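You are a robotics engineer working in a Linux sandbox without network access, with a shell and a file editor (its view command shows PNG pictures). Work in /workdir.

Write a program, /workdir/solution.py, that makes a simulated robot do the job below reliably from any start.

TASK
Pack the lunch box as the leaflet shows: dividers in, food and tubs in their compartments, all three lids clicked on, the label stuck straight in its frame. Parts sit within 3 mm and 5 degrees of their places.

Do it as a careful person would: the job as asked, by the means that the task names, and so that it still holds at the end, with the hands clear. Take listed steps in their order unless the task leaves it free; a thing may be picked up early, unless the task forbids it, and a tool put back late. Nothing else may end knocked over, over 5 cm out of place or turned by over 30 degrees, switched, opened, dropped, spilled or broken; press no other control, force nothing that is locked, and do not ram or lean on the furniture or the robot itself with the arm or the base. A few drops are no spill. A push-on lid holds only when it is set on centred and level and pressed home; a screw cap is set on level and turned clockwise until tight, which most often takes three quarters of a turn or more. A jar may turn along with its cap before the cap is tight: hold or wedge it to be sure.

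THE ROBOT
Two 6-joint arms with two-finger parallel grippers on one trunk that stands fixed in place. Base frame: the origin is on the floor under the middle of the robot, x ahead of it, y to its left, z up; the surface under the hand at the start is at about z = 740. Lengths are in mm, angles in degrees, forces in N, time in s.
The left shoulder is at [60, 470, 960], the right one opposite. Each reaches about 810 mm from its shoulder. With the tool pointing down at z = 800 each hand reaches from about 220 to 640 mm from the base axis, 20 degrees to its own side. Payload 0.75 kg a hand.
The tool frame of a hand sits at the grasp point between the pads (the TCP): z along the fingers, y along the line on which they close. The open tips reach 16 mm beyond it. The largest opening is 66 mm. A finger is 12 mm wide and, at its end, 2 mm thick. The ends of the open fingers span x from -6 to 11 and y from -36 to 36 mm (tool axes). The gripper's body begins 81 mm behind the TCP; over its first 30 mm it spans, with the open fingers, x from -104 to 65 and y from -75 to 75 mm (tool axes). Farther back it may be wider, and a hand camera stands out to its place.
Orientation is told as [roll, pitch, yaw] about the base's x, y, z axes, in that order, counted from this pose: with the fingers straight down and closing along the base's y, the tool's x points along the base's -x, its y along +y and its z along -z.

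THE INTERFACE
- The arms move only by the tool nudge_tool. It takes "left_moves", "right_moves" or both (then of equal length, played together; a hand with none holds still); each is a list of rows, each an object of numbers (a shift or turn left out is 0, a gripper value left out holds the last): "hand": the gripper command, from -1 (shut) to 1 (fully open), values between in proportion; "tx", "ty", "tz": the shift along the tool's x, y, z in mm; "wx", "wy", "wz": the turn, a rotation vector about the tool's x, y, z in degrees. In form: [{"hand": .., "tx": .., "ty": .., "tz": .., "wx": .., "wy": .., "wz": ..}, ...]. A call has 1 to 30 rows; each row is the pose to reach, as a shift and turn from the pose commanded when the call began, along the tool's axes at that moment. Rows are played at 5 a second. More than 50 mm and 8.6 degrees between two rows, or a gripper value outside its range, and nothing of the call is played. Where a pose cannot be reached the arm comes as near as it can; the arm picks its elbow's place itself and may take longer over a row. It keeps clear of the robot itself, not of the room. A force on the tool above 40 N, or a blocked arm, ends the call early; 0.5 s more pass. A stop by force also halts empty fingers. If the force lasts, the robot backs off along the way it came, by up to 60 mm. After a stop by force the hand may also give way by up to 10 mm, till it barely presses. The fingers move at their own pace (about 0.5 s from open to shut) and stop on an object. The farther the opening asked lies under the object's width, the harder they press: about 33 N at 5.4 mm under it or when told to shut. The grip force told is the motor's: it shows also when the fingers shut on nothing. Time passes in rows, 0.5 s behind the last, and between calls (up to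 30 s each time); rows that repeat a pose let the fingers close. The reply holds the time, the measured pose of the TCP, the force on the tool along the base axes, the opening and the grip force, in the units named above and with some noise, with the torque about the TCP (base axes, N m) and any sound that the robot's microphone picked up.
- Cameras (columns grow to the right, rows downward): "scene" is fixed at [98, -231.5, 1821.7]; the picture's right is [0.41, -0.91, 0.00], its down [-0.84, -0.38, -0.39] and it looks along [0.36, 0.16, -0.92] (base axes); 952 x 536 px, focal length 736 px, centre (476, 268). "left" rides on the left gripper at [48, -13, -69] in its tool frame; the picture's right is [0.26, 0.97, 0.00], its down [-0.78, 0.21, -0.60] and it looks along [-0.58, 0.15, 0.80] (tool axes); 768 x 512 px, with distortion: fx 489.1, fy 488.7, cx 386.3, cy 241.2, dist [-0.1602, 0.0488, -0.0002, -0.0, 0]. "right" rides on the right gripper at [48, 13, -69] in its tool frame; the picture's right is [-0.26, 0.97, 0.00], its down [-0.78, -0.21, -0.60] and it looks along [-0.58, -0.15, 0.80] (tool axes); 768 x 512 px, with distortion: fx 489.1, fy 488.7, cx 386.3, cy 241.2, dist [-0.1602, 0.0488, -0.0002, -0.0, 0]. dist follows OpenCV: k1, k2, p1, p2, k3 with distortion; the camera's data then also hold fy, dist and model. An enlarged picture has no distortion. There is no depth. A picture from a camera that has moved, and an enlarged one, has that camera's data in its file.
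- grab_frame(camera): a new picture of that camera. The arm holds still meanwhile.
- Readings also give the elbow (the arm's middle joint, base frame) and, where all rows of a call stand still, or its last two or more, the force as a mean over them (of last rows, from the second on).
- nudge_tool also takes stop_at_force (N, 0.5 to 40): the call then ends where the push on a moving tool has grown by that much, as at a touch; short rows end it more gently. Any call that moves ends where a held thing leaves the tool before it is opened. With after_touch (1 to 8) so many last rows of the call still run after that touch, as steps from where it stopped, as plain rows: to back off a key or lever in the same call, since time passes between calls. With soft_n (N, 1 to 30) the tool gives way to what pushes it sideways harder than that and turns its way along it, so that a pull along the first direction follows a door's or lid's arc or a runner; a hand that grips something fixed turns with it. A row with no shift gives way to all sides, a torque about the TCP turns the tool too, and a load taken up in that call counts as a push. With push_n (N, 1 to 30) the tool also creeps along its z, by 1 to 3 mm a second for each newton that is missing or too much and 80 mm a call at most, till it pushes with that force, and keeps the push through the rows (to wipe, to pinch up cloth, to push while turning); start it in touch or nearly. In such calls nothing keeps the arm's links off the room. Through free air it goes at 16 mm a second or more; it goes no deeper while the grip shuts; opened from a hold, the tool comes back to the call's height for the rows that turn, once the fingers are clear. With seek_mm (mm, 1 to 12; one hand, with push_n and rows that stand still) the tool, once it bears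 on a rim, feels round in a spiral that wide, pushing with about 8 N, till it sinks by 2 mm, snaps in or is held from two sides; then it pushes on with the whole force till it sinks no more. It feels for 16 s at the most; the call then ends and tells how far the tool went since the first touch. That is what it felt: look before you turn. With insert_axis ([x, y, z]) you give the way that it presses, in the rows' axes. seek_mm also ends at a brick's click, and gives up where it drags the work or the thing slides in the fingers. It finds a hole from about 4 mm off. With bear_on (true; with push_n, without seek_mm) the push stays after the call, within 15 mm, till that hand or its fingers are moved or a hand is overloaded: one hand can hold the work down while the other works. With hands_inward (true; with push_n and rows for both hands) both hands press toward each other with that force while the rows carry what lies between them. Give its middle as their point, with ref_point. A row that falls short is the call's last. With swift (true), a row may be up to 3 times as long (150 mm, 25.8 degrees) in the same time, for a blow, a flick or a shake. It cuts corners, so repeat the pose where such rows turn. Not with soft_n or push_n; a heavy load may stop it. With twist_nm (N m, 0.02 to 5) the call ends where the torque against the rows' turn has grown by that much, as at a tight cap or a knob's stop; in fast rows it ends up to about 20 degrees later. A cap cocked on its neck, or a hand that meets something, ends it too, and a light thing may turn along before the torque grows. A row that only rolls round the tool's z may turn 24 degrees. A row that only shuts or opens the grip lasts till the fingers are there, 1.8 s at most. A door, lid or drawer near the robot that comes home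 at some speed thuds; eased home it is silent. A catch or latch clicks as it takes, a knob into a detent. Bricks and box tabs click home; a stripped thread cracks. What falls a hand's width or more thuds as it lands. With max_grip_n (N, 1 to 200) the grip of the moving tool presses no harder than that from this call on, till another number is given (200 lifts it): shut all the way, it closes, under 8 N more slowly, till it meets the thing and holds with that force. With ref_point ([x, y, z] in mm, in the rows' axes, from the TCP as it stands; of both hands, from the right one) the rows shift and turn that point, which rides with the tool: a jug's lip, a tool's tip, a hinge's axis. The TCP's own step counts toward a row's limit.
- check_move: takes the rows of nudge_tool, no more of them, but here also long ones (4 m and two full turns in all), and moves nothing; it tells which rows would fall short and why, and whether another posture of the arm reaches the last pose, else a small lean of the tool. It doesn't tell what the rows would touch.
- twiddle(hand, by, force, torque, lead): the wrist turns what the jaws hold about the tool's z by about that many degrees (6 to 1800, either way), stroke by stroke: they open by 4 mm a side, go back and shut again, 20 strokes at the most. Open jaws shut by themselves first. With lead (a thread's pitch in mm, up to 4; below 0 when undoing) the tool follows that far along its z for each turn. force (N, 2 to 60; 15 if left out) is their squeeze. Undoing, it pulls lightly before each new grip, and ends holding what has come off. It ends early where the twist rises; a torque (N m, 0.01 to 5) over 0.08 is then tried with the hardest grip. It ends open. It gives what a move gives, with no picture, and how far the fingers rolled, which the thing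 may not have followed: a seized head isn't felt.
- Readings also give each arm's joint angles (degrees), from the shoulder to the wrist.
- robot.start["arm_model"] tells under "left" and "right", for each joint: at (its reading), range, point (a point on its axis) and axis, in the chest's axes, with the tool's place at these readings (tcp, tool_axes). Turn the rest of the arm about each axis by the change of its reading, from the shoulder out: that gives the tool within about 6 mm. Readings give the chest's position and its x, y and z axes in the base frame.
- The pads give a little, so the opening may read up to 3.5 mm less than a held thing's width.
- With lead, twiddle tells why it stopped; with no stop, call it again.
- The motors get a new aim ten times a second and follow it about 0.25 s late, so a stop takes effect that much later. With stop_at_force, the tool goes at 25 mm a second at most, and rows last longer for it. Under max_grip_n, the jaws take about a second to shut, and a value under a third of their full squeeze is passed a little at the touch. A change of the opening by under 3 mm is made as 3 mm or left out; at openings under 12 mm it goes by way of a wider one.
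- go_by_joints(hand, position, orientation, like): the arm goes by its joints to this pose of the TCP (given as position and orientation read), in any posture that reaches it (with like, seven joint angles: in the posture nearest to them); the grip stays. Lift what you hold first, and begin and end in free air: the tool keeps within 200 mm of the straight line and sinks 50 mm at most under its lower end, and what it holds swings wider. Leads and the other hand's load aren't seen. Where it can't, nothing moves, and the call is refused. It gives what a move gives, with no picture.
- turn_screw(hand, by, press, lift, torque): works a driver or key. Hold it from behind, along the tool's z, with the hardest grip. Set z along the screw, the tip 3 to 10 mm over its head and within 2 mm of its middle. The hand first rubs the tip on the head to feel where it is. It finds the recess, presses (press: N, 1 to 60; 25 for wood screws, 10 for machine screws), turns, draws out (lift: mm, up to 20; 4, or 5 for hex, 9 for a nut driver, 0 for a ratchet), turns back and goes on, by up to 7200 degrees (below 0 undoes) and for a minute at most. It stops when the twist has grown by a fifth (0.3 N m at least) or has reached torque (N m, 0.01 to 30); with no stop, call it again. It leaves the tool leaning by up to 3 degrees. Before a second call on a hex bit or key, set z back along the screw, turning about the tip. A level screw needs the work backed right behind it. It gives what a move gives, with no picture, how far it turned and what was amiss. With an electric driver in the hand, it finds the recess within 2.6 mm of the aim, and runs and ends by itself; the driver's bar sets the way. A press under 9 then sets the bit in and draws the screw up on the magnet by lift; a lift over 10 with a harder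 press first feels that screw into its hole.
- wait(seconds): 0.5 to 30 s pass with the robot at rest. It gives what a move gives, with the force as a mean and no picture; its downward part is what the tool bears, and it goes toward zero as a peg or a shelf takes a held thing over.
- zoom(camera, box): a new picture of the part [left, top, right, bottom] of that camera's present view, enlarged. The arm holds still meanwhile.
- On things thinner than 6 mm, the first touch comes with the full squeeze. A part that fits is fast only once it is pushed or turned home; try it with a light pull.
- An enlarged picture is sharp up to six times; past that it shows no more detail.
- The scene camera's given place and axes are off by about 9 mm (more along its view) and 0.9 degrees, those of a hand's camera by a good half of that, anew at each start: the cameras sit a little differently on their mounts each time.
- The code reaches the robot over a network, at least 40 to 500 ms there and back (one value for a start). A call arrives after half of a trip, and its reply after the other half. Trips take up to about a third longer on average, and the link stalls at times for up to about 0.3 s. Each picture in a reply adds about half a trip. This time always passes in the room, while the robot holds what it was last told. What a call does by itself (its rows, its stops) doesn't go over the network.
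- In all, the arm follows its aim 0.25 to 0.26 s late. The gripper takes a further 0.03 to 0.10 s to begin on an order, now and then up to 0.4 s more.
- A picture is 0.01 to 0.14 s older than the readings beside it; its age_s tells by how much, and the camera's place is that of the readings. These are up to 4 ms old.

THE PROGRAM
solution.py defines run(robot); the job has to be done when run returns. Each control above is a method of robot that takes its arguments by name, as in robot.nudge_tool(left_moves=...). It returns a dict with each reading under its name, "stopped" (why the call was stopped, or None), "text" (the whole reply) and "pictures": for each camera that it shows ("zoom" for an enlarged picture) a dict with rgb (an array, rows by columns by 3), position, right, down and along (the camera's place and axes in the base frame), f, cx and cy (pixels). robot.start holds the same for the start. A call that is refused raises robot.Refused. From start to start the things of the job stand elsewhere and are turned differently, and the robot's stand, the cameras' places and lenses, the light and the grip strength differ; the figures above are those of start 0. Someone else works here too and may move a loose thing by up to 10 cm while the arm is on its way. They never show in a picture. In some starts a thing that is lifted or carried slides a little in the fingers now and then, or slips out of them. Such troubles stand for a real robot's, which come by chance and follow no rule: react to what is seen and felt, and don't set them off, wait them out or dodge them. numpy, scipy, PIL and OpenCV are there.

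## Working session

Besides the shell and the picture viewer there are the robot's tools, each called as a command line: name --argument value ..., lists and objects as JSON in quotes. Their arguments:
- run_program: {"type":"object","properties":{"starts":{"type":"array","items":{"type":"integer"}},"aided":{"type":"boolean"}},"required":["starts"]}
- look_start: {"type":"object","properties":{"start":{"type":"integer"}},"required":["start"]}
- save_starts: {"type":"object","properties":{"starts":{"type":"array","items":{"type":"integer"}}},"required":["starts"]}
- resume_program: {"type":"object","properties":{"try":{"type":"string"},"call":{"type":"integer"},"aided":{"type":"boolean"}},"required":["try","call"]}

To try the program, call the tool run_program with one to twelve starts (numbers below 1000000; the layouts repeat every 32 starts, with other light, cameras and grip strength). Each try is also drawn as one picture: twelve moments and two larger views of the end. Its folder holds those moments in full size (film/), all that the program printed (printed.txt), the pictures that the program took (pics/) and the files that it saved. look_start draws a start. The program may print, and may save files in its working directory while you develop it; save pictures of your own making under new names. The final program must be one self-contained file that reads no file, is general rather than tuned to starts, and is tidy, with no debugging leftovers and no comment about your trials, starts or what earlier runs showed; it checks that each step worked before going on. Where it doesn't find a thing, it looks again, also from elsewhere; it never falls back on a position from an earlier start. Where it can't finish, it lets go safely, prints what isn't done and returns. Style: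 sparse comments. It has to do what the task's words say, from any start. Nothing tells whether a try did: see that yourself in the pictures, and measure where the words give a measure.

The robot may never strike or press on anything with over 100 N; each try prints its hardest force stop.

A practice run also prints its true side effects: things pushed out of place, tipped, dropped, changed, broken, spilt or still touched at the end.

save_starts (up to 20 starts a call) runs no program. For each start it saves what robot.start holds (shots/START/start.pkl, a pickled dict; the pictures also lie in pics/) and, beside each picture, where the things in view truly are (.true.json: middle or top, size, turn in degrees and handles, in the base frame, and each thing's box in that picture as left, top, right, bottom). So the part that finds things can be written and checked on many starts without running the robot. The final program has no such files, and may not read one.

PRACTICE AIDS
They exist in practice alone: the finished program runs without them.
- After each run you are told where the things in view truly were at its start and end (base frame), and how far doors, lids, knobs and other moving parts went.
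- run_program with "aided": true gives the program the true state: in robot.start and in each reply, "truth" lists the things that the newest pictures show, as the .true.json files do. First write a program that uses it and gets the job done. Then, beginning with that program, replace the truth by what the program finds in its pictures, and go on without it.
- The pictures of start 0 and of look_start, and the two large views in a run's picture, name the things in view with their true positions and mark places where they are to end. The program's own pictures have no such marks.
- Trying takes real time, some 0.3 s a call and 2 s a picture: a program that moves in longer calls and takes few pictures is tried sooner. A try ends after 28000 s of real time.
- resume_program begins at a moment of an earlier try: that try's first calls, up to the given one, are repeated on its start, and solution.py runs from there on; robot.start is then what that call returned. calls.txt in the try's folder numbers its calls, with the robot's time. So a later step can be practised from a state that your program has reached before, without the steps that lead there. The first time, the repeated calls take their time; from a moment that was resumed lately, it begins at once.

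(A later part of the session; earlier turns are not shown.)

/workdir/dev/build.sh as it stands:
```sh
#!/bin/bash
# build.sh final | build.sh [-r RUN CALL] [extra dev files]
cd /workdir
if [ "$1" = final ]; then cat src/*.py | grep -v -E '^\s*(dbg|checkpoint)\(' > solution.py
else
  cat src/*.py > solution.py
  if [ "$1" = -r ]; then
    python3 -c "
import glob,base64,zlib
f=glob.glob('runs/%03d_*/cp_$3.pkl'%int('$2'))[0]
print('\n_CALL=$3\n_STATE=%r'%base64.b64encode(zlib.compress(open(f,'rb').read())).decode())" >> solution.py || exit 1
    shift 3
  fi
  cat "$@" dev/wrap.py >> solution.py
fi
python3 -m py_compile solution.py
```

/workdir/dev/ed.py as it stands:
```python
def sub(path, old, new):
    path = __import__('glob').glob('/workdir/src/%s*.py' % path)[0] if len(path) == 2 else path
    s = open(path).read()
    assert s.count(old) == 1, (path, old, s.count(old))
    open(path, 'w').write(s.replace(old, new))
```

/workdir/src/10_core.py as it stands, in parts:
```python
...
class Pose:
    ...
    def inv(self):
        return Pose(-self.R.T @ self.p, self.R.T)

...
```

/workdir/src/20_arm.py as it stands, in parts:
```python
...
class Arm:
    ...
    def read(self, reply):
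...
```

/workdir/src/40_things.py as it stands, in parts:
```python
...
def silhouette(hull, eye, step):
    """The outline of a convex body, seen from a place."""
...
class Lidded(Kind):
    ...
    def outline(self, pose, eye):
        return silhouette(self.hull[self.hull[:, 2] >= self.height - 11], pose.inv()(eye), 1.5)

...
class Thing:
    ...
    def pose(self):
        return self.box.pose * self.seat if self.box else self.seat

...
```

```bash
cd /workdir && cat src/70_job.py
```

```text
# ---------------------------------------------------------------- pick and place

SKIRT = 8.5
SLIDING = np.array([3.0, 0.7, 2.0, 0.5, 3.0, 2.0])


def holds(arm, kind):
    return arm.gap == 0 and arm.width > max(0.5, kind.width - 8)


class Packer(Cell):
    def lookout(self, arm, tool, thing, gap):
        """A pose close above a grasp from which the hand's camera sees the thing."""
        points, solids = hand_points(gap), self.solids()
        for height in range(80 if thing.kind is BIG_LID else int(thing.kind.height - thing.kind.hold) + 22, 130, 6):
            for pose in (tool * Pose([14, 0, height / tool.R[2, 2]]), tool * Pose([0, 0, height / tool.R[2, 2]])):
                if clearance([pose], points, solids)[0] > 11 and arm.joints(pose, None, 2, 2) is not None:
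                    return pose
        return tool.up(CARRY - TABLE)

    def spot(self, arm, thing):
        """Corrects a loose thing's pose by the hand's camera; for a thing in the box, the arm's."""
        kind, before = thing.kind, thing.pose
        if thing.box and kind is not BIG_LID:
            self.trimmed_glance(arm)
            return
        view = self.glance(arm)
        if isinstance(kind, Divider):
            pose, fitting, visible = fit_pose(kind, thing.pose, [view], LYING * [0, 1, 1, 1, 1, 0.3] + 0.01, 6.0)
            seen = fitting > 0.6 and visible > 0.06
            thing.put(pose, thing.box)
        elif kind is TUB_LID:
            seen = kind.traced(view, before)
            thing.put(seen or before)
        else:
            seen = self.resight(view, thing, 14, 0)
        if not seen:
            thing.lose(before.p)
            raise Mishap("the %s isn't where it was" % kind.name)
        dbg("   spot", before.to(thing.pose)[[0, 1, 5]])

    def hide_others(self, view, thing):
        for solid in walls(self.box.pose, *BOX, 3):
            if (view.pose.p - solid.pose.p) @ unit((solid.pose.p - self.box.pose.p) * [1, 1, 0]) > 0:
                view.hide(solid.corners(), 2)
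        for other in self.things:
            if other.box and other is not thing and other.seat.p[2] + other.kind.height > thing.seat.p[2] + 10:
                view.hide(other.pose(other.kind.hull), 1.2 * view.pixels_per_mm(other.pose.p))

    def take(self, thing, plan):
        """Returns the thing's pose in tool axes."""
        arm, kind = plan.arm, thing.kind
        wide = max(plan.gap, 36 * (kind in (LONG, SHORT)))
        self.travel(arm, self.lookout(arm, thing.pose * plan.taking, thing, wide), gap=wide)
        self.spot(arm, thing)
        if wide > plan.gap:
            arm.set_gap(plan.gap)
        tool = thing.pose * plan.taking
        height = max(kind.height - kind.hold + 12, min(arm.pose.p[2] - tool.p[2], 45))
        above = tool * Pose([0, 0, height / tool.R[2, 2]])
        above = above if arm.joints(above, arm.q, 2, 2) is not None else tool.up(height)
        arm.go(above, speed=70)
        if plan.gap - grip_width(kind) < 12:
            arm.settle(above, 1.0, PAD, 2.5, 1.5)
        self.lower(arm, tool, 14 if thing.box else 45)
        arm.settle(tool, 1.0 if thing.box else 2.2 if kind.height > 35 else 1.5, PAD, 2.5 if kind.height > 35 else 1.5, 1.2, 3)
        width = arm.set_gap(0, kind.squeeze)
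        dbg("   grip", tool.to(arm.pose), "width %.1f force %.1f" % (width, arm.reply[arm.side + "_finger_force"]))
        if abs(width - kind.width) > 4.5 or width < 0.8:
            arm.set_gap(plan.gap)
            raise Mishap("the fingers missed the %s" % kind.name)
        held, ideal = arm.pose.inv() * thing.pose, plan.hanging.inv()
        ideal.p[[0, 2]] += (held(plan.taking(PAD)) - ideal(plan.taking(PAD)))[[0, 2]]
        return ideal

    def lower(self, arm, goal, step, lag=4.5):
        """Goes down in steps, so that whatever is in the way is only touched lightly."""
        way = arm.pose.p - goal.p
        way = way if norm(way[:2]) > 3.5 else UP * way[2]
        count = max(1, int(np.ceil((way[2] - 2) / step)))
        for left in range(count - 1, -1, -1):
            stage = goal.shifted(way * left / count)
            done = arm.go(stage, speed=45)
            dbg("      lower", stage.to(arm.pose), arm.force)
            if not done or arm.pose.p[2] - stage.p[2] > lag:
                raise Mishap("the %s hand met something on its way down" % arm.side)

    def withdraw(self, arm):
        """Draws the open fingers back along their own length."""
        back = arm.pose * Pose([0, 0, -26])
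        if arm.pose.p[2] < CARRY + 10 and arm.pose.R[2, 2] > -0.995 and arm.joints(back, arm.q, 2, 2) is not None:
            arm.go(back, speed=50)

    def in_hand(self, arm, thing, held, views):
        if thing.kind in (LONG, SHORT):
            return self.pivoted(arm, thing.kind, held, views)
        sigma = SLIDING / thing.kind.rough ** np.array([0, 1, 0.5, 1, 1, 2])
        pose, fitting, visible = fit_pose(thing.kind.boxed, arm.pose * held, views, sigma, 7.0, arm.pose * Pose(PAD))
        dbg("   in hand", held.to(arm.pose.inv() * pose), "fit %.2f vis %.2f" % (fitting, visible), pose.p, "%.1f %.1f" % (pose.yaw, pose.tilt), truth_of("", pose.p))
        return arm.pose.inv() * pose if fitting > 0.35 and visible > 0.15 else held

    def pivoted(self, arm, kind, held, views):
        """Seen nearly edge-on, a divider shows no more than how far it has turned between the pads."""
        def turned_by(angle):
            return Pose(PAD, ry(angle)) * Pose(-PAD) * held

        fits = [fit_pose(kind, arm.pose * turned_by(angle), views, [1.5, 0.6, 1.5, 0.5, 4, 0.7], 3.0, arm.pose * Pose(PAD))
                for angle in (0, -5, 5, -10, 10, -15, 15, -20, 20)]
        pose, fitting, visible = max(fits, key=lambda fit: fit[1] * fit[2])
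        angle = held.to(arm.pose.inv() * pose)[4]
        dbg("   pivoted %.1f fit %.2f vis %.2f" % (angle, fitting, visible), truth_of("", pose.p))
        if fitting < 0.7 or visible < 0.15 or abs(angle) < 3:
            return held
        # An end that stands very high has lain on the wall, so it reaches farther than was thought.
        return turned_by(angle) * Pose([4 * np.sign(pose.R[2, 0]) * (abs(angle) > 8), 0, 0])

    def tool_for(self, kind, goal, held, plan):
        """The tool's pose that brings the held thing to its goal; round and soft things aren't set level anew."""
        tool = goal * held.inv()
        if kind.round or kind.rough > 1:
            R = (goal * plan.hanging).R
            R = R if kind.round else rz(goal.yaw - Pose(R=R @ held.R).yaw) @ R
            middle = UP * kind.height / 2
            # Let go from leaning fingers, a thing slides a little down the lower one.
            tool = Pose(goal(middle) - R @ held(middle) - 2.4 * R[2, 1] * R[:, 1] * [1, 1, 0], R)
        return tool

    def carry(self, thing, plan, held, seat):
        """Brings a gripped thing above its seat in the box or, with no seat, its spot on the table. Returns goal and held."""
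        arm, kind = plan.arm, thing.kind
        goal = self.box.pose * seat if seat else plan.end
        tool = self.tool_for(kind, goal, held, plan)
        change = arm.pose.to(tool)
        if seat and norm(change[:3]) < 15 and norm(change[3:]) < 14 and kind not in (LONG, SHORT, TUB_LID, BIG_LID):
            arm.go(arm.pose.up(3), tool.up(3), speed=20)
            return goal, held
        above = tool.up(CARRY - goal.p[2] if seat else 25)
        self.travel(arm, above, thing, held)
        if not holds(arm, kind):
            raise Mishap("the %s slipped out" % kind.name)
        if not seat:
            return goal, held
        views = [self.box_view()]
        # Under the big lid the rim shows too poorly for more than a check.
        if not self.resight_box(views[0], 12, 4, 0.55 if kind is BIG_LID else 0.78):
            self.track_box()
        if norm((self.box.pose * seat).p - goal.p) > 12:
            raise Mishap("the box has moved")
        if norm(arm.pose.p - above.p) > 40:
            self.travel(arm, above, thing, held)
            views = [self.box_view()]
        if kind is BIG_LID:
            views.append(self.glance(arm))
        elif kind in (LONG, SHORT):
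            views.append(self.trimmed_glance(arm, (arm.pose * held)(kind.hull)))
        else:
            views = [self.trimmed_glance(arm, (arm.pose * held)(kind.hull))]
            for other in self.things:
                if other.box and kind.marks is None:
                    views[0].hide(other.pose(other.kind.hull))
        return self.box.pose * seat, self.in_hand(arm, thing, held, views)

    def set_down(self, thing, plan, goal, held, boxed):
        arm, kind = plan.arm, thing.kind
        tool = self.tool_for(kind, goal, held, plan)
        middle = held(UP * kind.height / 2)
        if kind is BIG_LID:
            self.hook_on(arm, goal, held)
            arm.set_gap(30)
            return thing.put(goal, self.box)
        if kind in (LONG, SHORT):
            self.slot_in(arm, kind, goal, held)
        elif boxed and kind is TUB_LID:
            arm.go(tool.up(9), speed=50)
            arm.settle(tool.up(9), 0.5, middle, 1.2, 1.0)
        elif boxed and arm.pose.p[2] > tool.p[2] + 15:
            entry = tool.up(TABLE + BOX[2] + 3 - goal.p[2])
            arm.go(entry, speed=50)
            arm.settle(entry, 1.2, middle, 2.0, 1.2)
        if kind not in (LONG, SHORT):
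            self.lower(arm, tool.up(1.5), 16 if boxed else 30)
            arm.settle(tool.up(1.5), 0.7 if boxed else 2.5, middle, 1.2, 1.2, 6)
        dbg("   release", tool.to(arm.pose), arm.force)
        arm.set_gap(self.room_to_open(arm, thing, goal.p[2] if kind is not TUB_LID else TABLE))
        self.withdraw(arm)
        thing.put(goal, self.box if boxed else None)

    def slot_in(self, arm, kind, goal, held):
        """Dips one end of a divider between its guides, sets it against that wall, and then lets the other end in."""
        def tool(end, shift, first, second):
            slope = np.degrees(np.arcsin((second - first) / (2 * kind.half[0])))
            return goal * Pose([end * shift, 0, BOX[2] - FLOOR + (first + second) / 2], ry(end * slope)) * held.inv()

        def spare(end):
            q = arm.joints(tool(end, 5, -10, 9), arm.q, 0.5, 0.0)
            return -np.inf if q is None else min(np.abs(q - arm.limits.T).min(), abs(q[4]))

        end = max((1, -1), key=spare)
        arm.go(tool(end, -5, 7, 26), speed=50)
        arm.settle(tool(end, -5, 7, 26), 1.0, held([end * kind.half[0], 0, 0]), 2.0, 0.5, 6)
        for stage in ((-5, -10, 9), (4.5, -10, 9), (5, -11, -11)):
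            arm.go(tool(end, *stage), speed=20, free=False)
            dbg("      slot", end, tool(end, *stage).to(arm.pose), arm.force)
        seated = (goal * Pose([end * 3, 0, 0]) * held.inv())
        self.lower(arm, seated, 18, 7.5)
        arm.go(seated.up(-5), speed=20, free=False)

    def hook_on(self, arm, goal, held):
        """Hangs one corner of the big lid over the box, draws it against the walls and then lets the rest down."""
        far = -np.sign(held.inv().p[0])
        side = -np.sign(goal.inv()(arm.shoulder)[1])
        outward = np.array([far, side, 0.0])
        corner = outward * BOX + UP * SKIRT

        def tool(shift, height, lean):
            lid = goal * Pose(corner + shift * outward + height * UP, rot(lean * np.array([-5 * side, 3.5 * far, 0])))
            return lid * Pose(-corner) * held.inv()

        arm.go(tool(3, SKIRT + 5, 1), speed=40)
        arm.settle(tool(3, SKIRT + 5, 1), 1.2, held(corner), 1.5, 0.6)
        for stage in (tool(3, 1.5, 1), tool(-2.5, 1.5, 1), tool(-2.5, 0.5, 0.4), tool(-2, -1.5, 0)):
            arm.go(stage, speed=14, free=False)
            dbg("      hook", stage.to(arm.pose), arm.force, truth_of("cream"))

    def room_to_open(self, arm, thing, floor):
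        """The opening that leaves the fingers about as far from other things as from the one they let go."""
        solids = self.solids(thing) + [Solid(standing(0, 0, 0), 2000, 2000, floor - 1)]
        for play in (9, 7, 5.5, 4.5, 3.5):
            gap = min(OPENING, arm.width + 2 * play)
            if clearance([arm.pose], hand_points(round(gap)), solids)[0] > play / 2 - 1:
                break
        return gap

    def free_room(self, thing):
        """Points of the table, and how far each is from anything but this thing."""
        view = self.scene((400, 0), (210, 260))
        top, seen, grid = view.flat(view.rgb, (400, 0), (210, 260), TABLE, 2.0)
        level = top.mean(2)
        plain = seen & (np.ptp(top, axis=2) < 0.14 * level) & (np.abs(np.log(level / cv2.medianBlur(level, 5))) < 0.05)
        plain &= np.abs(np.log(level / view.brightness)) < 0.3
        plain[:3] = plain[-3:] = plain[:, :3] = plain[:, -3:] = False
        room = 2.0 * cv2.distanceTransform(cv2.medianBlur(plain.view(np.uint8), 3), cv2.DIST_L2, 5)
        for solid in self.solids(thing) + ([Solid(self.tray, *TRAY)] if self.tray else []):
            room = np.minimum(room, solid.distance(grid + 3 * UP))
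        return grid, room

    def relay(self, thing, goal):
        """The cost of going by way of a free spot of the table, and the plan to that spot."""
        kind, solids, best = thing.kind, self.solids(thing), None
        grid, room = self.free_room(thing)
        reach = np.array([np.linalg.norm((grid - arm.shoulder)[..., :2], axis=-1) for arm in self.arms])
        distances = [norm((thing.pose.p - arm.shoulder)[:2]) for arm in self.arms]
        # The best spots are in easy reach of both hands; a far thing may first have to be drawn nearer to one.
        wishes = [(np.abs(reach.max(0) - 560), False)] * 4
        if min(distances) > 640:
            wishes += [(np.abs(reach[np.argmin(distances)] - 590), True)] * 3
        cramped = 3 * np.maximum(kind.half[0] + 30 - room, 0) + 1e4 * (room < kind.half[1] + 7)
        for unease, nearer in wishes:
            index = np.unravel_index((unease + cramped).argmin(), room.shape)
            if cramped[index] >= 1e4 or best and best[0] < 8:
                break
            for yaw in (0,) if kind.round else (0, 45, 90, 135):
                spot = standing(*grid[index], yaw)
                if Solid(spot, *kind.half, 10, kind.corner).distance(grid[room < 1] + UP).min(initial=9) < 6:
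                    continue
                second = best_plan(self.arms, kind, spot, goal, solids, self.leaflet)
                rest = second.cost if second else 12 if nearer and unease[index] < 30 else None
                first = rest is not None and best_plan(self.arms, kind, thing.pose, spot, solids, self.leaflet)
                if first and (not best or first.cost + rest < best[0]):
                    best = (first.cost + rest, first)
            cramped[np.linalg.norm(grid - grid[index], axis=-1) < 30] = 2e4
        return best

    def move(self, thing, aside=False):
        """One pick and place toward the thing's place, or to a spot aside. Returns whether it went to its place."""
        kind, goal = thing.kind, self.box.pose * thing.place
        plan = not aside and best_plan(self.arms, kind, thing.pose, goal, self.solids(thing), self.leaflet,
                                       (4, 2.5, 1) if thing.box and kind is not BIG_LID else (7, 4.5),
                                       (lambda arm, q: 10 * self.covering(arm, q)) if kind is BIG_LID else None)
        boxed = True
        if (not plan or plan.cost > 12 and not thing.box) and kind not in (LONG, SHORT, BIG_LID):
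            relay = self.relay(thing, goal)
            if relay and (not plan or relay[0] + 6 < plan.cost):
                plan, boxed = relay[1], False
        if not plan:
            raise Failed("the %s can't be brought to its place" % kind.name)
        dbg(thing.kind.name, plan.arm.side, "boxed" if boxed else "relay", "cost %.1f lean %.0f" % (plan.cost, 180 - plan.taking.tilt), plan.end.p, plan.arm.joints(thing.pose * plan.taking), plan.arm.joints(plan.end * plan.hanging))
        held = self.take(thing, plan)
        self.deliver(thing, plan, held, boxed)
        self.park(plan.arm)
        return boxed

    def deliver(self, thing, plan, held, boxed):
        arm, seat = plan.arm, self.box.pose.inv() * plan.end if boxed else None
        thing.lose()
        for _ in range(5):
            try:
                goal, held = self.carry(thing, plan, held, seat)
                return self.set_down(thing, plan, goal, held, boxed)
            except Mishap as mishap:
                dbg("   mishap", mishap)
                if not holds(arm, thing.kind):
                    thing.lose(arm.pose.p)
                    raise
        raise Failed("the %s doesn't go into its place" % thing.kind.name)

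    def fetch(self, thing, aside=False):
        """Goes on until a thing has been set down at its place, or aside."""
        while True:
            checkpoint(self)
            thing.tries += 1
            if thing.tries > 12:
                raise Failed("the %s isn't in its place" % thing.kind.name)
            try:
                if not thing.pose:
                    self.find(thing)
                if not thing.box:
                    self.update(thing)
                if self.move(thing, aside) or aside:
                    return
            except Mishap as mishap:
                dbg("   mishap", mishap)
                for arm in self.arms:
                    if arm.gap:
                        self.withdraw(arm)
                    self.park(arm)
                self.inspect()

    def inspect(self):
        """Measures where the things in the box lie."""
        view = self.track_box()
        blocked = view.hidden.copy()
        for thing in self.things:
            view.hidden = blocked.copy()
            if thing.slotted:
                pose, fitting, _ = fit_pose(thing.kind, self.box.pose * thing.place, [view], LYING * [0, 0.1, 1, 1, 1, 0.01] + 0.01, 1.5)
                thing.put(pose if fitting > 0.7 else thing.pose, self.box)
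                dbg("   lies", thing.kind.name, "%.2f" % fitting, thing.place.to(thing.seat)[[0, 1]], true_seat(thing))
            elif thing.box:
                self.hide_others(view, thing)
                seen = self.resight(view, thing, 8, 2 if thing.kind.half[0] > 50 else 12)
                dbg("   lies", thing.kind.name, seen, thing.place.to(thing.seat)[[0, 1]], "%.1f" % wrap(thing.seat.yaw - thing.place.yaw, 180), true_seat(thing))
                if not seen and self.shown(view, thing):
                    thing.lose()

    def shown(self, view, thing):
        return view.shows(thing.pose(thing.look.outline(thing.pose, view.pose.p)[0])).mean() > 0.4

    def pack(self, things):
        """Moves the things in their order until all lie in their places."""
        while True:
            amiss = [thing for thing in things if thing.miss()[0] > thing.limit or thing.miss()[1] > 4]
            for thing in things:
                thing.limit = thing.limit if thing in amiss else max(thing.limit, 2.85)
            if not amiss:
                return
            thing, middle_bite = amiss[0], self.of_kind(BITE)[-1]
            if thing.kind is BITE and thing is not middle_bite and middle_bite.box:
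                self.fetch(middle_bite, aside=True)
            thing.placings += bool(thing.box)
            thing.limit = 2.3 + 0.2 * thing.placings
            self.fetch(thing)
            self.inspect()
```

```bash
cd /workdir && cat src/80_lids.py; cat dev/x_common.py dev/x_all.py dev/wrap.py; cat dev/sum.sh dev/ev.sh
```

```text
# ---------------------------------------------------------------- lids and label

TIP = np.array([2.5, 0.0, 16.2])
# The label bends at its thirds; it is pinched this deep at its near end.
FOLD, DEPTH = 70 / 3, 10.5


def pinch(turn, flip):
    """The tool's pose about the label's near fold."""
    R = rz(90 + turn) @ np.array([[0.0, 0, 1], [1, 0, 0], [0, 1, 0]]) @ rz(flip)
    return Pose([0, DEPTH - FOLD, 0], R) * Pose(-TIP)


def peeling(label, grip, slope):
    """The opening, and the tool's poses: before the label, round its end, bending that up, gripping it, and lifted."""
    tangent, fold = np.tan(np.radians(slope)), label * Pose([0, FOLD - 35, 0], rx(-slope))
    depth = 8.5 + 4.5 * tangent
    gap = depth * tangent + 10.5
    around = fold * Pose(rx(slope) @ [0, -FOLD, 0] + [0, FOLD + depth - DEPTH, gap / 2 - 4.5]) * grip
    rise = 4.5 * np.hypot(1, tangent) + FOLD * np.sin(max(0, np.radians(slope) - np.arcsin(min(1, gap / 2 / FOLD))))
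    return gap, around * Pose([0, 0, -22]), around, around.up(rise), fold * grip, (fold * grip).up(22)


def laying(frame, grip, steep, slope):
    """The tool's pose at which the label's far edge lies on its line and its far third has this slope.

    Below zero that third lies flat and the middle one comes down too.
    """
    far, middle = max(slope, 0), max((steep + 1.9 * slope) / 2.9, 2)
    return frame * Pose([0, 35, 0] + (rx(-far) + rx(-middle)) @ [0, -FOLD, 0], rx(-steep)) * grip


def level(pose, z):
    return standing(*pose.p[:2], z, pose.yaw)


class Job(Packer):
    def fingertips(self, point):
        """The arm and the tool's pose that best put the shut fingers on a point from above."""
        options = []
        for arm, pitch in itertools.product(self.arms, (0, 10, 20, 30)):
            tool = Pose(point, rz(bearing(point - arm.shoulder)) @ ry(-pitch) @ DOWNWARD) * Pose(-TIP)
            found = reach_cost(arm, tool, 40)
            if found:
                options.append((found[0] + pitch / 4, len(options), arm, tool))
        if not options:
            raise Failed("no hand reaches the place to press")
        return min(options)[2:]

    def poise(self, point):
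        arm, tool = self.fingertips(point)
        self.travel(arm, tool.up(22), gap=0, level=CARRY + 15)
        arm.go(tool.up(7), speed=40)
        arm.settle(tool.up(7), 1.0, TIP, 1.5, 1.5)
        return arm, tool

    def snaps(self):
        return sum(arm.snaps for arm in self.arms)

    def press(self, point, most):
        """Presses harder and harder on a point until something snaps."""
        arm, tool = self.poise(point)
        q, snaps = arm.joints(tool, arm.q, 0.5, 0.0), arm.snaps
        for force in range(0, most + 1, 5):
            start, end = arm.command, arm.pressing(q, TIP, force)
            done = arm.send([start + (end - start) * part for part in (0.4, 0.8, 1.0)])
            dbg("      press", force, tool.to(arm.pose), arm.force)
            if arm.snaps > snaps or not done:
                break
        arm.send([arm.pressing(q, TIP, 0)] * done + [q])
        arm.go(tool.up(20), speed=50)
        self.park(arm)

    def clicked_on(self, lid):
        """Sets a lid on and presses it. Returns whether it was heard to snap."""
        snaps = self.snaps()
        self.fetch(lid)
        view = self.track_box() if lid.kind is TUB_LID else self.scene(lid.pose.p, 140)
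        seen = self.resight(view, lid, 10, 4)
        dbg("   lid lies", seen, lid.place.to(lid.seat), true_seat(lid))
        if lid.miss()[0] < (5 if lid.kind is TUB_LID else 20):
            self.press(lid.pose(UP * lid.kind.height), 15 if self.snaps() > snaps else 50)
        return self.snaps() > snaps

    def cap(self, tub, contents):
        """Clicks a round lid on a tub; from then on the two are one thing."""
        lid = self.of_kind(TUB_LID)[0]
        for _ in range(5):
            lid.place = tub.seat.up(25.5)
            if self.clicked_on(lid):
                self.things.remove(lid)
                tub.kind, tub.seat = CAPPED_TUB, level(lid.seat, FLOOR)
                self.inspect()
                return self.pack(contents)
            self.fetch(lid, aside=True)
            self.inspect()
            self.pack(contents)
        raise Failed("the lid doesn't click on the %s" % tub.kind.name)

    def close(self):
        """Clicks the big lid on; from then on the box is known by the lid's frame."""
        lid = self.of_kind(BIG_LID)[0]
        for _ in range(5):
            if self.clicked_on(lid):
                yaw = self.box.pose.yaw
                self.things = self.of_kind(LABEL)
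                self.box.kind = CLOSED_BOX
                self.box.put(standing(*lid.pose.p[:2], TABLE, yaw + wrap(lid.pose.yaw - yaw, 180)))
                return
            lid.put(lid.pose.up(TABLE + BOX[2] - 2.5 - lid.pose.p[2]), self.box)
        raise Failed("the big lid doesn't click on")

    def frame(self):
        return self.box.pose.up(CLOSED_BOX.height)

    def label_plan(self, label):
        """The arm, its grip, and how steep the label's end is as it is taken and as it is laid."""
        solids = self.solids(label) + [Solid(standing(0, 0, 0), 2000, 2000, TABLE)]

        def cost(arm, tools, gap):
            joints = [arm.joints(tool, None, 10, 6) for tool in tools]
            span = min(norm(tool([0, 0, -arm.hand]) - arm.shoulder) for tool in tools)
            if any(q is None for q in joints) or span < 220 or np.ptp(joints, axis=0).max() > 70:
                return np.inf
            points = hand_points(round(gap))
            room = clearance(tools, points[points[:, 2] < -25], solids).min()
            bend = min(abs(q[4]) for q in joints)
            if room < 6 or bend < 11:
                return np.inf
            return max(0, 18 - room) ** 2 / 12 + max(0, 22 - bend) ** 2 / 15 + max(0, 235 - span) / 5 + (joints[0][5] / 150) ** 4

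        options = []
        for arm, turn, flip in itertools.product(self.arms, (0, -12, 12, -24, 24), (180, 0)):
            grip = pinch(turn, flip)
            takes = [(cost(arm, poses, gap) + ((slope - 25) / 14) ** 2, slope) for slope in range(15, 56, 5)
                     for gap, *poses in [peeling(label.pose, grip, slope)]]
            lays = [(cost(arm, [laying(self.frame(), grip, steep, slope) for slope in (steep, -90)], 8)
                     + ((steep - 55 - flip / 30) / 14) ** 2, steep) for steep in range(55, 86, 5)]
            options.append((min(takes)[0] + min(lays)[0] + (turn / 12) ** 2, len(options), arm, grip, min(takes)[1], min(lays)[1]))
        dbg("label plan", min(options)[:2], min(options)[4:])
        if min(options)[0] == np.inf:
            raise Failed("the label can't be brought to its frame")
        return min(options)[2:]

    def peel(self, label, arm, grip, slope):
        gap, before = peeling(label.pose, grip, slope)[:2]
        self.travel(arm, before, gap=gap, level=CARRY + 30)
        pose, fitting, visible = fit_pose(LABEL, label.pose, [self.glance(arm)], [4, 4, 3, 0.5, 0.5, 2], 9.0)
        dbg("   label", label.pose.to(pose), "fit %.2f vis %.2f" % (fitting, visible), truth_of("label"))
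        if fitting < 0.6 or visible < 0.25:
            raise Mishap("the label isn't where it was")
        _, before, around, bending, gripping, lifted = peeling(pose, grip, slope)
        arm.go(before, around * Pose([0, 0, -7]), speed=30)
        arm.settle(around * Pose([0, 0, -7]), 1.5, TIP, 1.5, 1.5)
        arm.go(around, bending, gripping, speed=25, free=False)
        dbg("   pinch", gripping.to(arm.pose), arm.width, self.glance(arm) and truth_of("label"))
        arm.set_gap(0)
        dbg("   pinched", gripping.to(arm.pose), arm.width, self.glance(arm) and truth_of("label"))
        arm.go(lifted, speed=20, free=False)

    def frame_seen(self, views, frame, reach=0):
        """The frame's pose by its thin lines in these views, or None."""
        lines, top = [view.ridges(6, frame.p) for view in views], Pose(UP * CLOSED_BOX.height)
        box = frame * top.inv()
        if reach:
            box = (search(lines[0], CLOSED_BOX, box.p, reach, box.p[2], box.yaw, 3, True) + [(0, box)])[0][1]
        box, fitting, visible = fit_pose(CLOSED_BOX, box, lines, [2, 2, 1, 0.02, 0.02, 2], 2.5, box * top)
        dbg("      frame", (frame.inv() * box * top).p, "%.1f fit %.2f vis %.2f" % ((frame.inv() * box).yaw, fitting, visible))
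        return box * top if fitting > 0.5 and visible > 0.2 else None

    def label_miss(self, view, frame, slope):
        """Where the label would come to lie, in the frame's axes, by its red band."""
        edge = Pose([0, BAND.half[1], 0])
        tilted = Pose(R=rx(-slope)) * edge.inv()
        band = frame * Pose([0, 35, 0]) * tilted
        for _, pose in search(view, BAND, band.p, 18, band.p[2], band.yaw, 12)[:2]:
            line = frame * level(frame.inv() * pose * edge, 0)
            band, fitting, visible = fit_pose(BAND, line * tilted, [view], [4, 4, 0.4, 5 if slope else 1, 1, 5], 4.0, line)
            miss = level(frame.inv() * band * edge, 0) * Pose([0, -35, 0])
            dbg("      band", miss.p, "%.1f tilt %.0f fit %.2f vis %.2f" % (miss.yaw, band.tilt, fitting, visible), truth_of("label"), truth_of("cream"))
            if fitting > 0.6 and visible > 0.4:
                return miss
        raise Mishap("the label isn't seen over its frame")

    def steer(self, arm, grip, steep, overview, frame, creep):
        """Steers the label while only its far edge touches. Returns the frame to aim at and the true grip."""
        aim, slope = frame, steep - 40
        arm.go(laying(aim, grip, steep, steep), speed=25)
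        for step in range(8):
            tool = laying(aim, grip, steep, slope)
            arm.go(tool, speed=25)
            arm.settle(tool, 0.7 if step else 2.0, TIP, 1.2, 0.8)
            view = self.glance(arm)
            frame = self.frame_seen([overview, view], frame) or frame
            miss = self.label_miss(view, frame, slope).shifted([0, creep, 0])
            # What the label is off along its length comes of how deep it is gripped.
            aim = level(arm.pose * tool.inv() * aim, frame.p[2]) * miss.inv()
            deeper = np.array([0, (frame.inv() * aim).p[1], 0])
            aim, grip = aim * Pose(-deeper), grip.shifted(deeper)
            if slope < 18 and norm(miss.p) < 1.1 and abs(miss.yaw) < 1.7:
                break
            slope = 14
        return aim, grip

    def lay(self, label, arm, grip, steep):
        """Lowers the label into its frame and lets go if it lies right; else peels it off again."""
        creep = 0.0
        for landing in range(4):
            self.travel(arm, laying(self.frame(), grip, steep, steep).up(12), label,
                        (Pose([0, FOLD - 35, 0]) * grip).inv(), level=CARRY + 30 * (landing == 0))
            # From lower down the frame's sides are out of sight, so this view stays in use.
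            overview = self.glance(arm)
            frame = self.frame_seen([overview], self.frame(), 12)
            if not frame:
                raise Mishap("the frame isn't where it was")
            aim, grip = self.steer(arm, grip, steep, overview, frame, creep)
            tools = [laying(aim, grip, steep, slope) for slope in (steep, 14, 6, 0, -12, -90)]
            arm.go(*tools[2:], speed=15, free=False)
            view = self.glance(arm)
            miss = self.label_miss(view, self.frame_seen([overview, view], frame) or frame, 0)
            if max(norm(miss.p) / 3, abs(miss.yaw) / 5) < 0.73 + 0.07 * landing:
                break
            creep += 0.7 * miss.p[1]
            arm.go(*tools[-2::-1], speed=15, free=False)
        else:
            raise Mishap("the label doesn't come to lie straight")
        arm.set_gap(8)
        away = tools[-1].shifted(aim.R @ [0, -9, 0]) * Pose([0, 0, -12])
        arm.go(away, away.up(25), speed=20)
        label.put(self.frame(), self.box)

    def rub_down(self):
        spots = [self.frame()([x, y, 0]) for y in (FOLD, 0, -FOLD) for x in (-12, 12)]
        arm, first = self.poise(spots[0])
        commands = []
        for spot in spots:
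            tool = first.shifted(spot - spots[0])
            above, q = (arm.joints(tool.up(height), arm.q, 0.5, 0.0) for height in (8, 0))
            commands += [above] * 2 + [arm.pressing(q, TIP, force) for force in (0, 6, 10, 10, 10, 0)] + [above]
        arm.send(commands)
        arm.go(tool.up(25), speed=50)
        self.park(arm)

    def stick(self):
        label, peeled = self.of_kind(LABEL)[0], False
        for _ in range(4):
            checkpoint(self)
            try:
                self.track_box()
                peeled = peeled and not self.resight(self.scene(label.pose.p, 90), label, 8, 4)
                if not peeled:
                    self.update(label)
                    arm, grip, slope, steep = self.label_plan(label)
                    self.peel(label, arm, grip, slope)
                    peeled = True
                self.lay(label, arm, grip, steep)
                break
            except Mishap as mishap:
                dbg("   mishap", mishap)
                self.park(self.right)
                self.park(self.left)
        else:
            raise Failed("the label isn't on the lid")
        self.rub_down()
        view = self.track_box()
        miss = self.label_miss(view, self.frame_seen([view], self.frame()) or self.frame(), 0)
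        if norm(miss.p) > 3 or abs(miss.yaw) > 5:
            raise Failed("the label doesn't lie straight in its frame")

    def let_go(self):
        """Sets down whatever a hand still holds and takes the hands away."""
        for arm in self.arms:
            try:
                if arm.gap == 0 and arm.width > 0.8:
                    arm.go(arm.pose.up(TABLE + 8 - arm.pose(TIP)[2]), speed=25, free=False, stop_at_force=8)
                    arm.set_gap(min(OPENING, arm.width + 12))
                self.park(arm)
            except Failed:
                continue

    def run(self):
        contents = [thing for thing in self.things if thing.kind not in (TUB_LID, BIG_LID, LABEL)]
        self.calibrate()
        self.survey()
        for arm in self.arms:
            self.park(arm)
        self.pack(contents)
        for tub in self.of_kind(RADISH, SAUCE):
            self.cap(tub, contents)
        self.close()
        self.stick()


def leaflet():
    """The things in the order of packing. X runs along the box to the right, Y to the back."""
    return [Thing(LONG), Thing(SHORT, -40, yaw=90), Thing(SHORT, 40, yaw=90),
            Thing(CROQUETTE, -80, 43), Thing(RIB, 0, 43),
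            Thing(BITE, 61, 61.5), Thing(BITE, 100, 61.5), Thing(BITE, 80.5, 25),
            Thing(ROLL, -80, -63), Thing(ROLL, -80, -23),
            Thing(RADISH, 0, -43), Thing(SAUCE, 80, -43), Thing(TUB_LID), Thing(TUB_LID),
            Thing(BIG_LID, z=BOX[2] - SKIRT), Thing(LABEL)]


def run(robot):
    job = Job(robot, leaflet())
    try:
        job.run()
        print("The lunch box is packed, closed and labelled.")
    except (Failed, robot.Refused) as reason:
        print("Not finished: %s." % reason)
        job.let_go()


def boot(robot):
    c = restored()
    if c:
        for a in c.arms:
            a.read(robot.start)
            if not hasattr(a, 'calibrated'): a.calibrated = a.offset
        for t in c.things + [c.box]:
            t.tries = 0
            for k, v in vars(Thing(LUNCH_BOX)).items():
                if not hasattr(t, k): setattr(t, k, v)
    else:
        c = Job(robot, leaflet()); c.calibrate(); dbg('box', c.box.pose.p, c.box.pose.yaw, truth_of('cream lunch'), [a.white for a in c.arms], c.scene_white)
        c.survey()
        for t in c.things:
            if not t.pose: dbg(t.kind.name, 'MISSING')
        for a in c.arms: c.park(a)
    return c


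def run(robot):
    c = boot(robot)
    try:
        contents = [t for t in c.things if t.kind not in (TUB_LID, BIG_LID, LABEL)]
        if c.box.kind is LUNCH_BOX:
            c.pack(contents)
            for tub in c.of_kind(RADISH, SAUCE): c.cap(tub, contents)
            c.close()
        c.stick()
        print('DONE')
    except (Failed, robot.Refused) as reason:
        print('FAILED', reason); _tb.print_exc(file=_sys.stdout); c.let_go()


import pickle as _pickle, sys as _sys, traceback as _tb, time as _time, io as _io, base64 as _b64, zlib as _zlib
np.set_printoptions(precision=2, suppress=True, linewidth=220)
_R = [None]
def dbg(*a):
    print('[%d]' % getattr(_R[0], 'n', 0), *a)
def truth_of(word, near=None):
    ts = [t for t in (getattr(_R[0], 'truth', None) or []) if word in t['name']]
    if near is not None: ts = sorted(ts, key=lambda t: norm(np.array(t['centre'][:2]) - near[:2]))[:1]
    return [(t['centre'], t['yaw'], t['tilt']) for t in ts]
class _P(_pickle.Pickler):
    def persistent_id(s, o):
        if o is _R[0]: return 'robot'
        if isinstance(o, (type, Kind)):
            for k, v in list(globals().items()):
                if v is o and not k.startswith('_'): return 'g:' + k
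        if isinstance(o, np.ndarray) and o.size > 20000: return 'z:' + repr(o.shape)
        if isinstance(o, dict) and 'pictures' in o: return 'reply'
class _U(_pickle.Unpickler):
    def persistent_load(s, i):
        return _R[0] if i == 'robot' else _R[0].start if i == 'reply' else globals()[i[2:]] if i[0] == 'g' else np.zeros(eval(i[2:]), np.uint8)
def checkpoint(state):
    with open('cp_%d.pkl' % _R[0].n, 'wb') as f: _P(f).dump(state)
    print('== checkpoint', _R[0].n, 't', getattr(_R[0], 't', 0))
def restored():
    s = globals().get('_STATE')
    if s: _R[0].n = _CALL
    return s and _U(_io.BytesIO(_zlib.decompress(_b64.b64decode(s)))).load()
class _Log:
    def __init__(s, robot):
        s._r = robot; s.start = robot.start; s.Refused = robot.Refused; s.n = 0; s.truth = robot.start.get('truth'); s.t = 0
        s._f = open('log.pkl', 'wb'); s._put('start', {}, robot.start)
    def _put(s, name, kw, r):
        r = dict(r); r['pictures'] = {c: {k: v for k, v in p.items() if k != 'rgb'} for c, p in r.get('pictures', {}).items()}
        _pickle.dump((name, kw, r), s._f); s._f.flush()
    def __getattr__(s, name):
        def call(**kw):
            try: r = getattr(s._r, name)(**kw)
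            except s.Refused as e: print('   <refused>', name, e, kw if name[0] == 'g' else ''); raise
            s._put(name, kw, r); s.n += 1; s.t = r.get('time_s', s.t)
            if r.get('pictures') and 'truth' in r: s.truth = r['truth']
            if r.get('stopped') or r.get('heard') or 'out of reach' in r['text']:
                print('   <call %d t=%s>' % (s.n, r.get('time_s')), r.get('stopped'), [l for l in r['text'].split('\n') if 'heard' in l or 'out of reach' in l])
            return r
        return call
_glance, _scene = Cell.glance, Cell.scene
def _keep(v):
    with open('views.pkl', 'ab') as f: _pickle.dump((_R[0].n, v.pose.p, v.pose.R, np.packbits(v.hidden), v.white), f)
    return v
Cell.glance = lambda s, *a: _keep(_glance(s, *a))
Cell.scene = lambda s, *a: _keep(_scene(s, *a))
_run = run
def run(robot):
    out = _sys.stdout; _sys.stdout = open('dev.txt', 'w', buffering=1); t0 = _time.time()
    try:
        _R[0] = _Log(robot); _run(_R[0])
    except Exception:
        _tb.print_exc(file=_sys.stdout); print(_tb.format_exc()[-300:], file=out)
    finally:
        print('real %.0f s, cpu %.0f s, sim %s' % (_time.time() - t0, _time.process_time(), _R[0].t)); _sys.stdout = out
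def true_seat(thing):
    b = truth_of('cream lunch'); word = {'rice roll': 'roll', 'tub lid': 'round tub'}.get(thing.kind.name, thing.kind.name); t = truth_of(word, thing.pose.p)
    if not b or not t: return ''
    box = standing(*b[0][0][:2], TABLE, b[0][1] + round(wrap(thing.box.pose.yaw - b[0][1]) / 180) * 180)
    box = standing(*box.p, box.yaw + 0.5 * np.clip(wrap(thing.box.pose.yaw - box.yaw), -0.5, 0.5))
    return 'true', (box.inv()(t[0][0]) - thing.place.p - UP * thing.kind.height / 2).round(1), round(wrap(t[0][1] - box.yaw - thing.place.yaw, 180)), t[0][2]
Solid.bevel = 0.0
#!/bin/bash
# sum.sh RUN : troubles of each start
for d in /workdir/runs/$(printf %03d $1)_*; do echo "== $(basename $d)"; grep -E "mishap|FAILED|DONE|<call.*(stopped|reach)|refused|Error|MISSING|^real" $d/dev.txt | cut -c1-${2:-130}; done
#!/bin/bash
# ev.sh run first last [drop] : the log between two calls without routine lines
awk -v a=$2 -v b=$3 '{ if (match($0,/^\[[0-9]+\]/)) n=substr($0,2,RLENGTH-2)+0; if (n>=a && n<=b) print }' /workdir/runs/$1/dev.txt | grep -v -E "${4:-sight|traced|lies| way | came }" | cut -c1-${5:-190}
```

```bash
cd /workdir && cat > /tmp/e.py <<'EOF'
exec(open('dev/ed.py').read())
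sub('40', "return silhouette(self.hull[self.hull[:, 2] >= self.height - 11], pose.inv()(eye), 1.5)",
    "return silhouette(self.hull[self.hull[:, 2] >= self.height - 11] * [0.96, 0.96, 1], pose.inv()(eye), 1.5)")
EOF
python3 /tmp/e.py && dev/build.sh dev/x_common.py dev/x_all.py && ls runs | tail -14 && df -h /workdir | tail -1 && cat dev/t_stats.py && cat runs/041_start11/*.txt | grep -v '^\[' | head -60
```

```text
040_start26
040_start46
041_start11
041_start17
041_start18
041_start2
041_start21
041_start26
041_start28
041_start3
041_start31
041_start37
041_start46
041_start8
/dev/vda        252G  4.9G   77G   6% /
import re,sys,glob,numpy as np,collections
np.set_printoptions(precision=1,suppress=True,linewidth=200)
S=collections.defaultdict(list)
for run in sys.argv[1:]:
  for d in sorted(glob.glob('/workdir/runs/%03d_*'%int(run))):
    txt=open(d+'/dev.txt').read(); prev={}
    for blk in txt.split('== checkpoint')[1:]:
        m=re.search(r'\[(\d+)\] (croquette|rib|chicken bite|rice roll|radish tub|sauce tub|closed tub) (left|right) boxed cost (\S+) lean (\S+)',blk)
        lies=re.findall(r'lies (croquette|rib|chicken bite|rice roll|radish tub|sauce tub|closed tub) (True|False) \[(.*?)\] (\S+)(?: \(.true., array\(\[(.*?)\]\))?',blk)
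        cur={}; cnt=collections.Counter()
        for k,seen,e,yaw,t in lies[-(len(lies)):]:
            key=(k,cnt[k]); cnt[k]+=1; cur[key]=(np.array(e.split(),float),np.array(t.split(','),float)[:2] if t else None,float(yaw))
        if m and 'release' in blk:
            k=m[2]; new=[key for key in cur if key[0]==k and key not in prev]
            rel=re.search(r'release \[(.*?)\]',blk)
            if new: e,t,yaw=cur[new[0]]; S[new[0]].append(np.r_[e,t if t is not None else e,yaw*(k in('rib','croquette'))]); 
            if new and np.hypot(*e)>2.3: print(d[-11:],m[1],new[0],'first',e,t,'cost',m[4],'lean',m[5],'rel',rel[1])
            if not new: print(d[-11:],m[1],'   again',k,'cost',m[4],'lean',m[5],[(key[1],prev[key][0],cur[key][0]) for key in cur if key[0]==k and key in prev and np.hypot(*(prev[key][0]-cur[key][0]))>0.3])
        elif m and len(cur)and 'mishap' in blk: print(d[-11:],m[1],'   mishap',m[2],m[4],re.findall('mishap (.*)',blk))
        prev=cur or prev
for k,v in S.items():
    v=np.array(v); print(k,len(v),'mean',v.mean(0),'sd',v.std(0),'meas-true sd',(v[:,:2]-v[:,2:4]).std(0))
1 5.1 s nudge_tool
2 10.9 s nudge_tool
3 11.3 s grab_frame
4 12.1 s zoom
5 19.4 s nudge_tool
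6 22.2 s nudge_tool
7 24.9 s nudge_tool
8 27.8 s nudge_tool
9 28.8 s nudge_tool
10 29.0 s grab_frame
11 32.8 s nudge_tool
12 33.8 s nudge_tool
13 34.1 s grab_frame
14 39.2 s nudge_tool
15 40.2 s nudge_tool
16 40.5 s grab_frame
17 45.8 s nudge_tool
18 46.8 s nudge_tool
19 47.0 s grab_frame
20 54.0 s nudge_tool
21 56.4 s nudge_tool
22 57.4 s nudge_tool
23 57.7 s grab_frame
24 60.4 s nudge_tool
25 61.5 s nudge_tool
26 61.8 s grab_frame
27 65.5 s nudge_tool
28 66.5 s nudge_tool
29 66.8 s grab_frame
30 77.8 s nudge_tool
31 84.7 s nudge_tool
32 86.6 s nudge_tool
33 89.3 s nudge_tool
34 92.2 s nudge_tool
35 95.0 s nudge_tool
36 96.0 s nudge_tool
37 96.3 s grab_frame
38 98.0 s nudge_tool
39 99.0 s nudge_tool
40 99.3 s grab_frame
41 101.0 s nudge_tool
42 102.0 s nudge_tool
43 102.3 s grab_frame
44 107.2 s nudge_tool
45 108.2 s nudge_tool
46 108.5 s grab_frame
47 110.2 s nudge_tool
48 111.2 s nudge_tool
49 111.5 s grab_frame
50 122.1 s nudge_tool
51 123.7 s nudge_tool
52 124.0 s zoom
53 124.7 s zoom
54 133.1 s zoom
55 135.2 s zoom
56 136.0 s zoom
57 136.5 s zoom
58 160.3 s nudge_tool
59 163.3 s nudge_tool
60 163.6 s zoom
```

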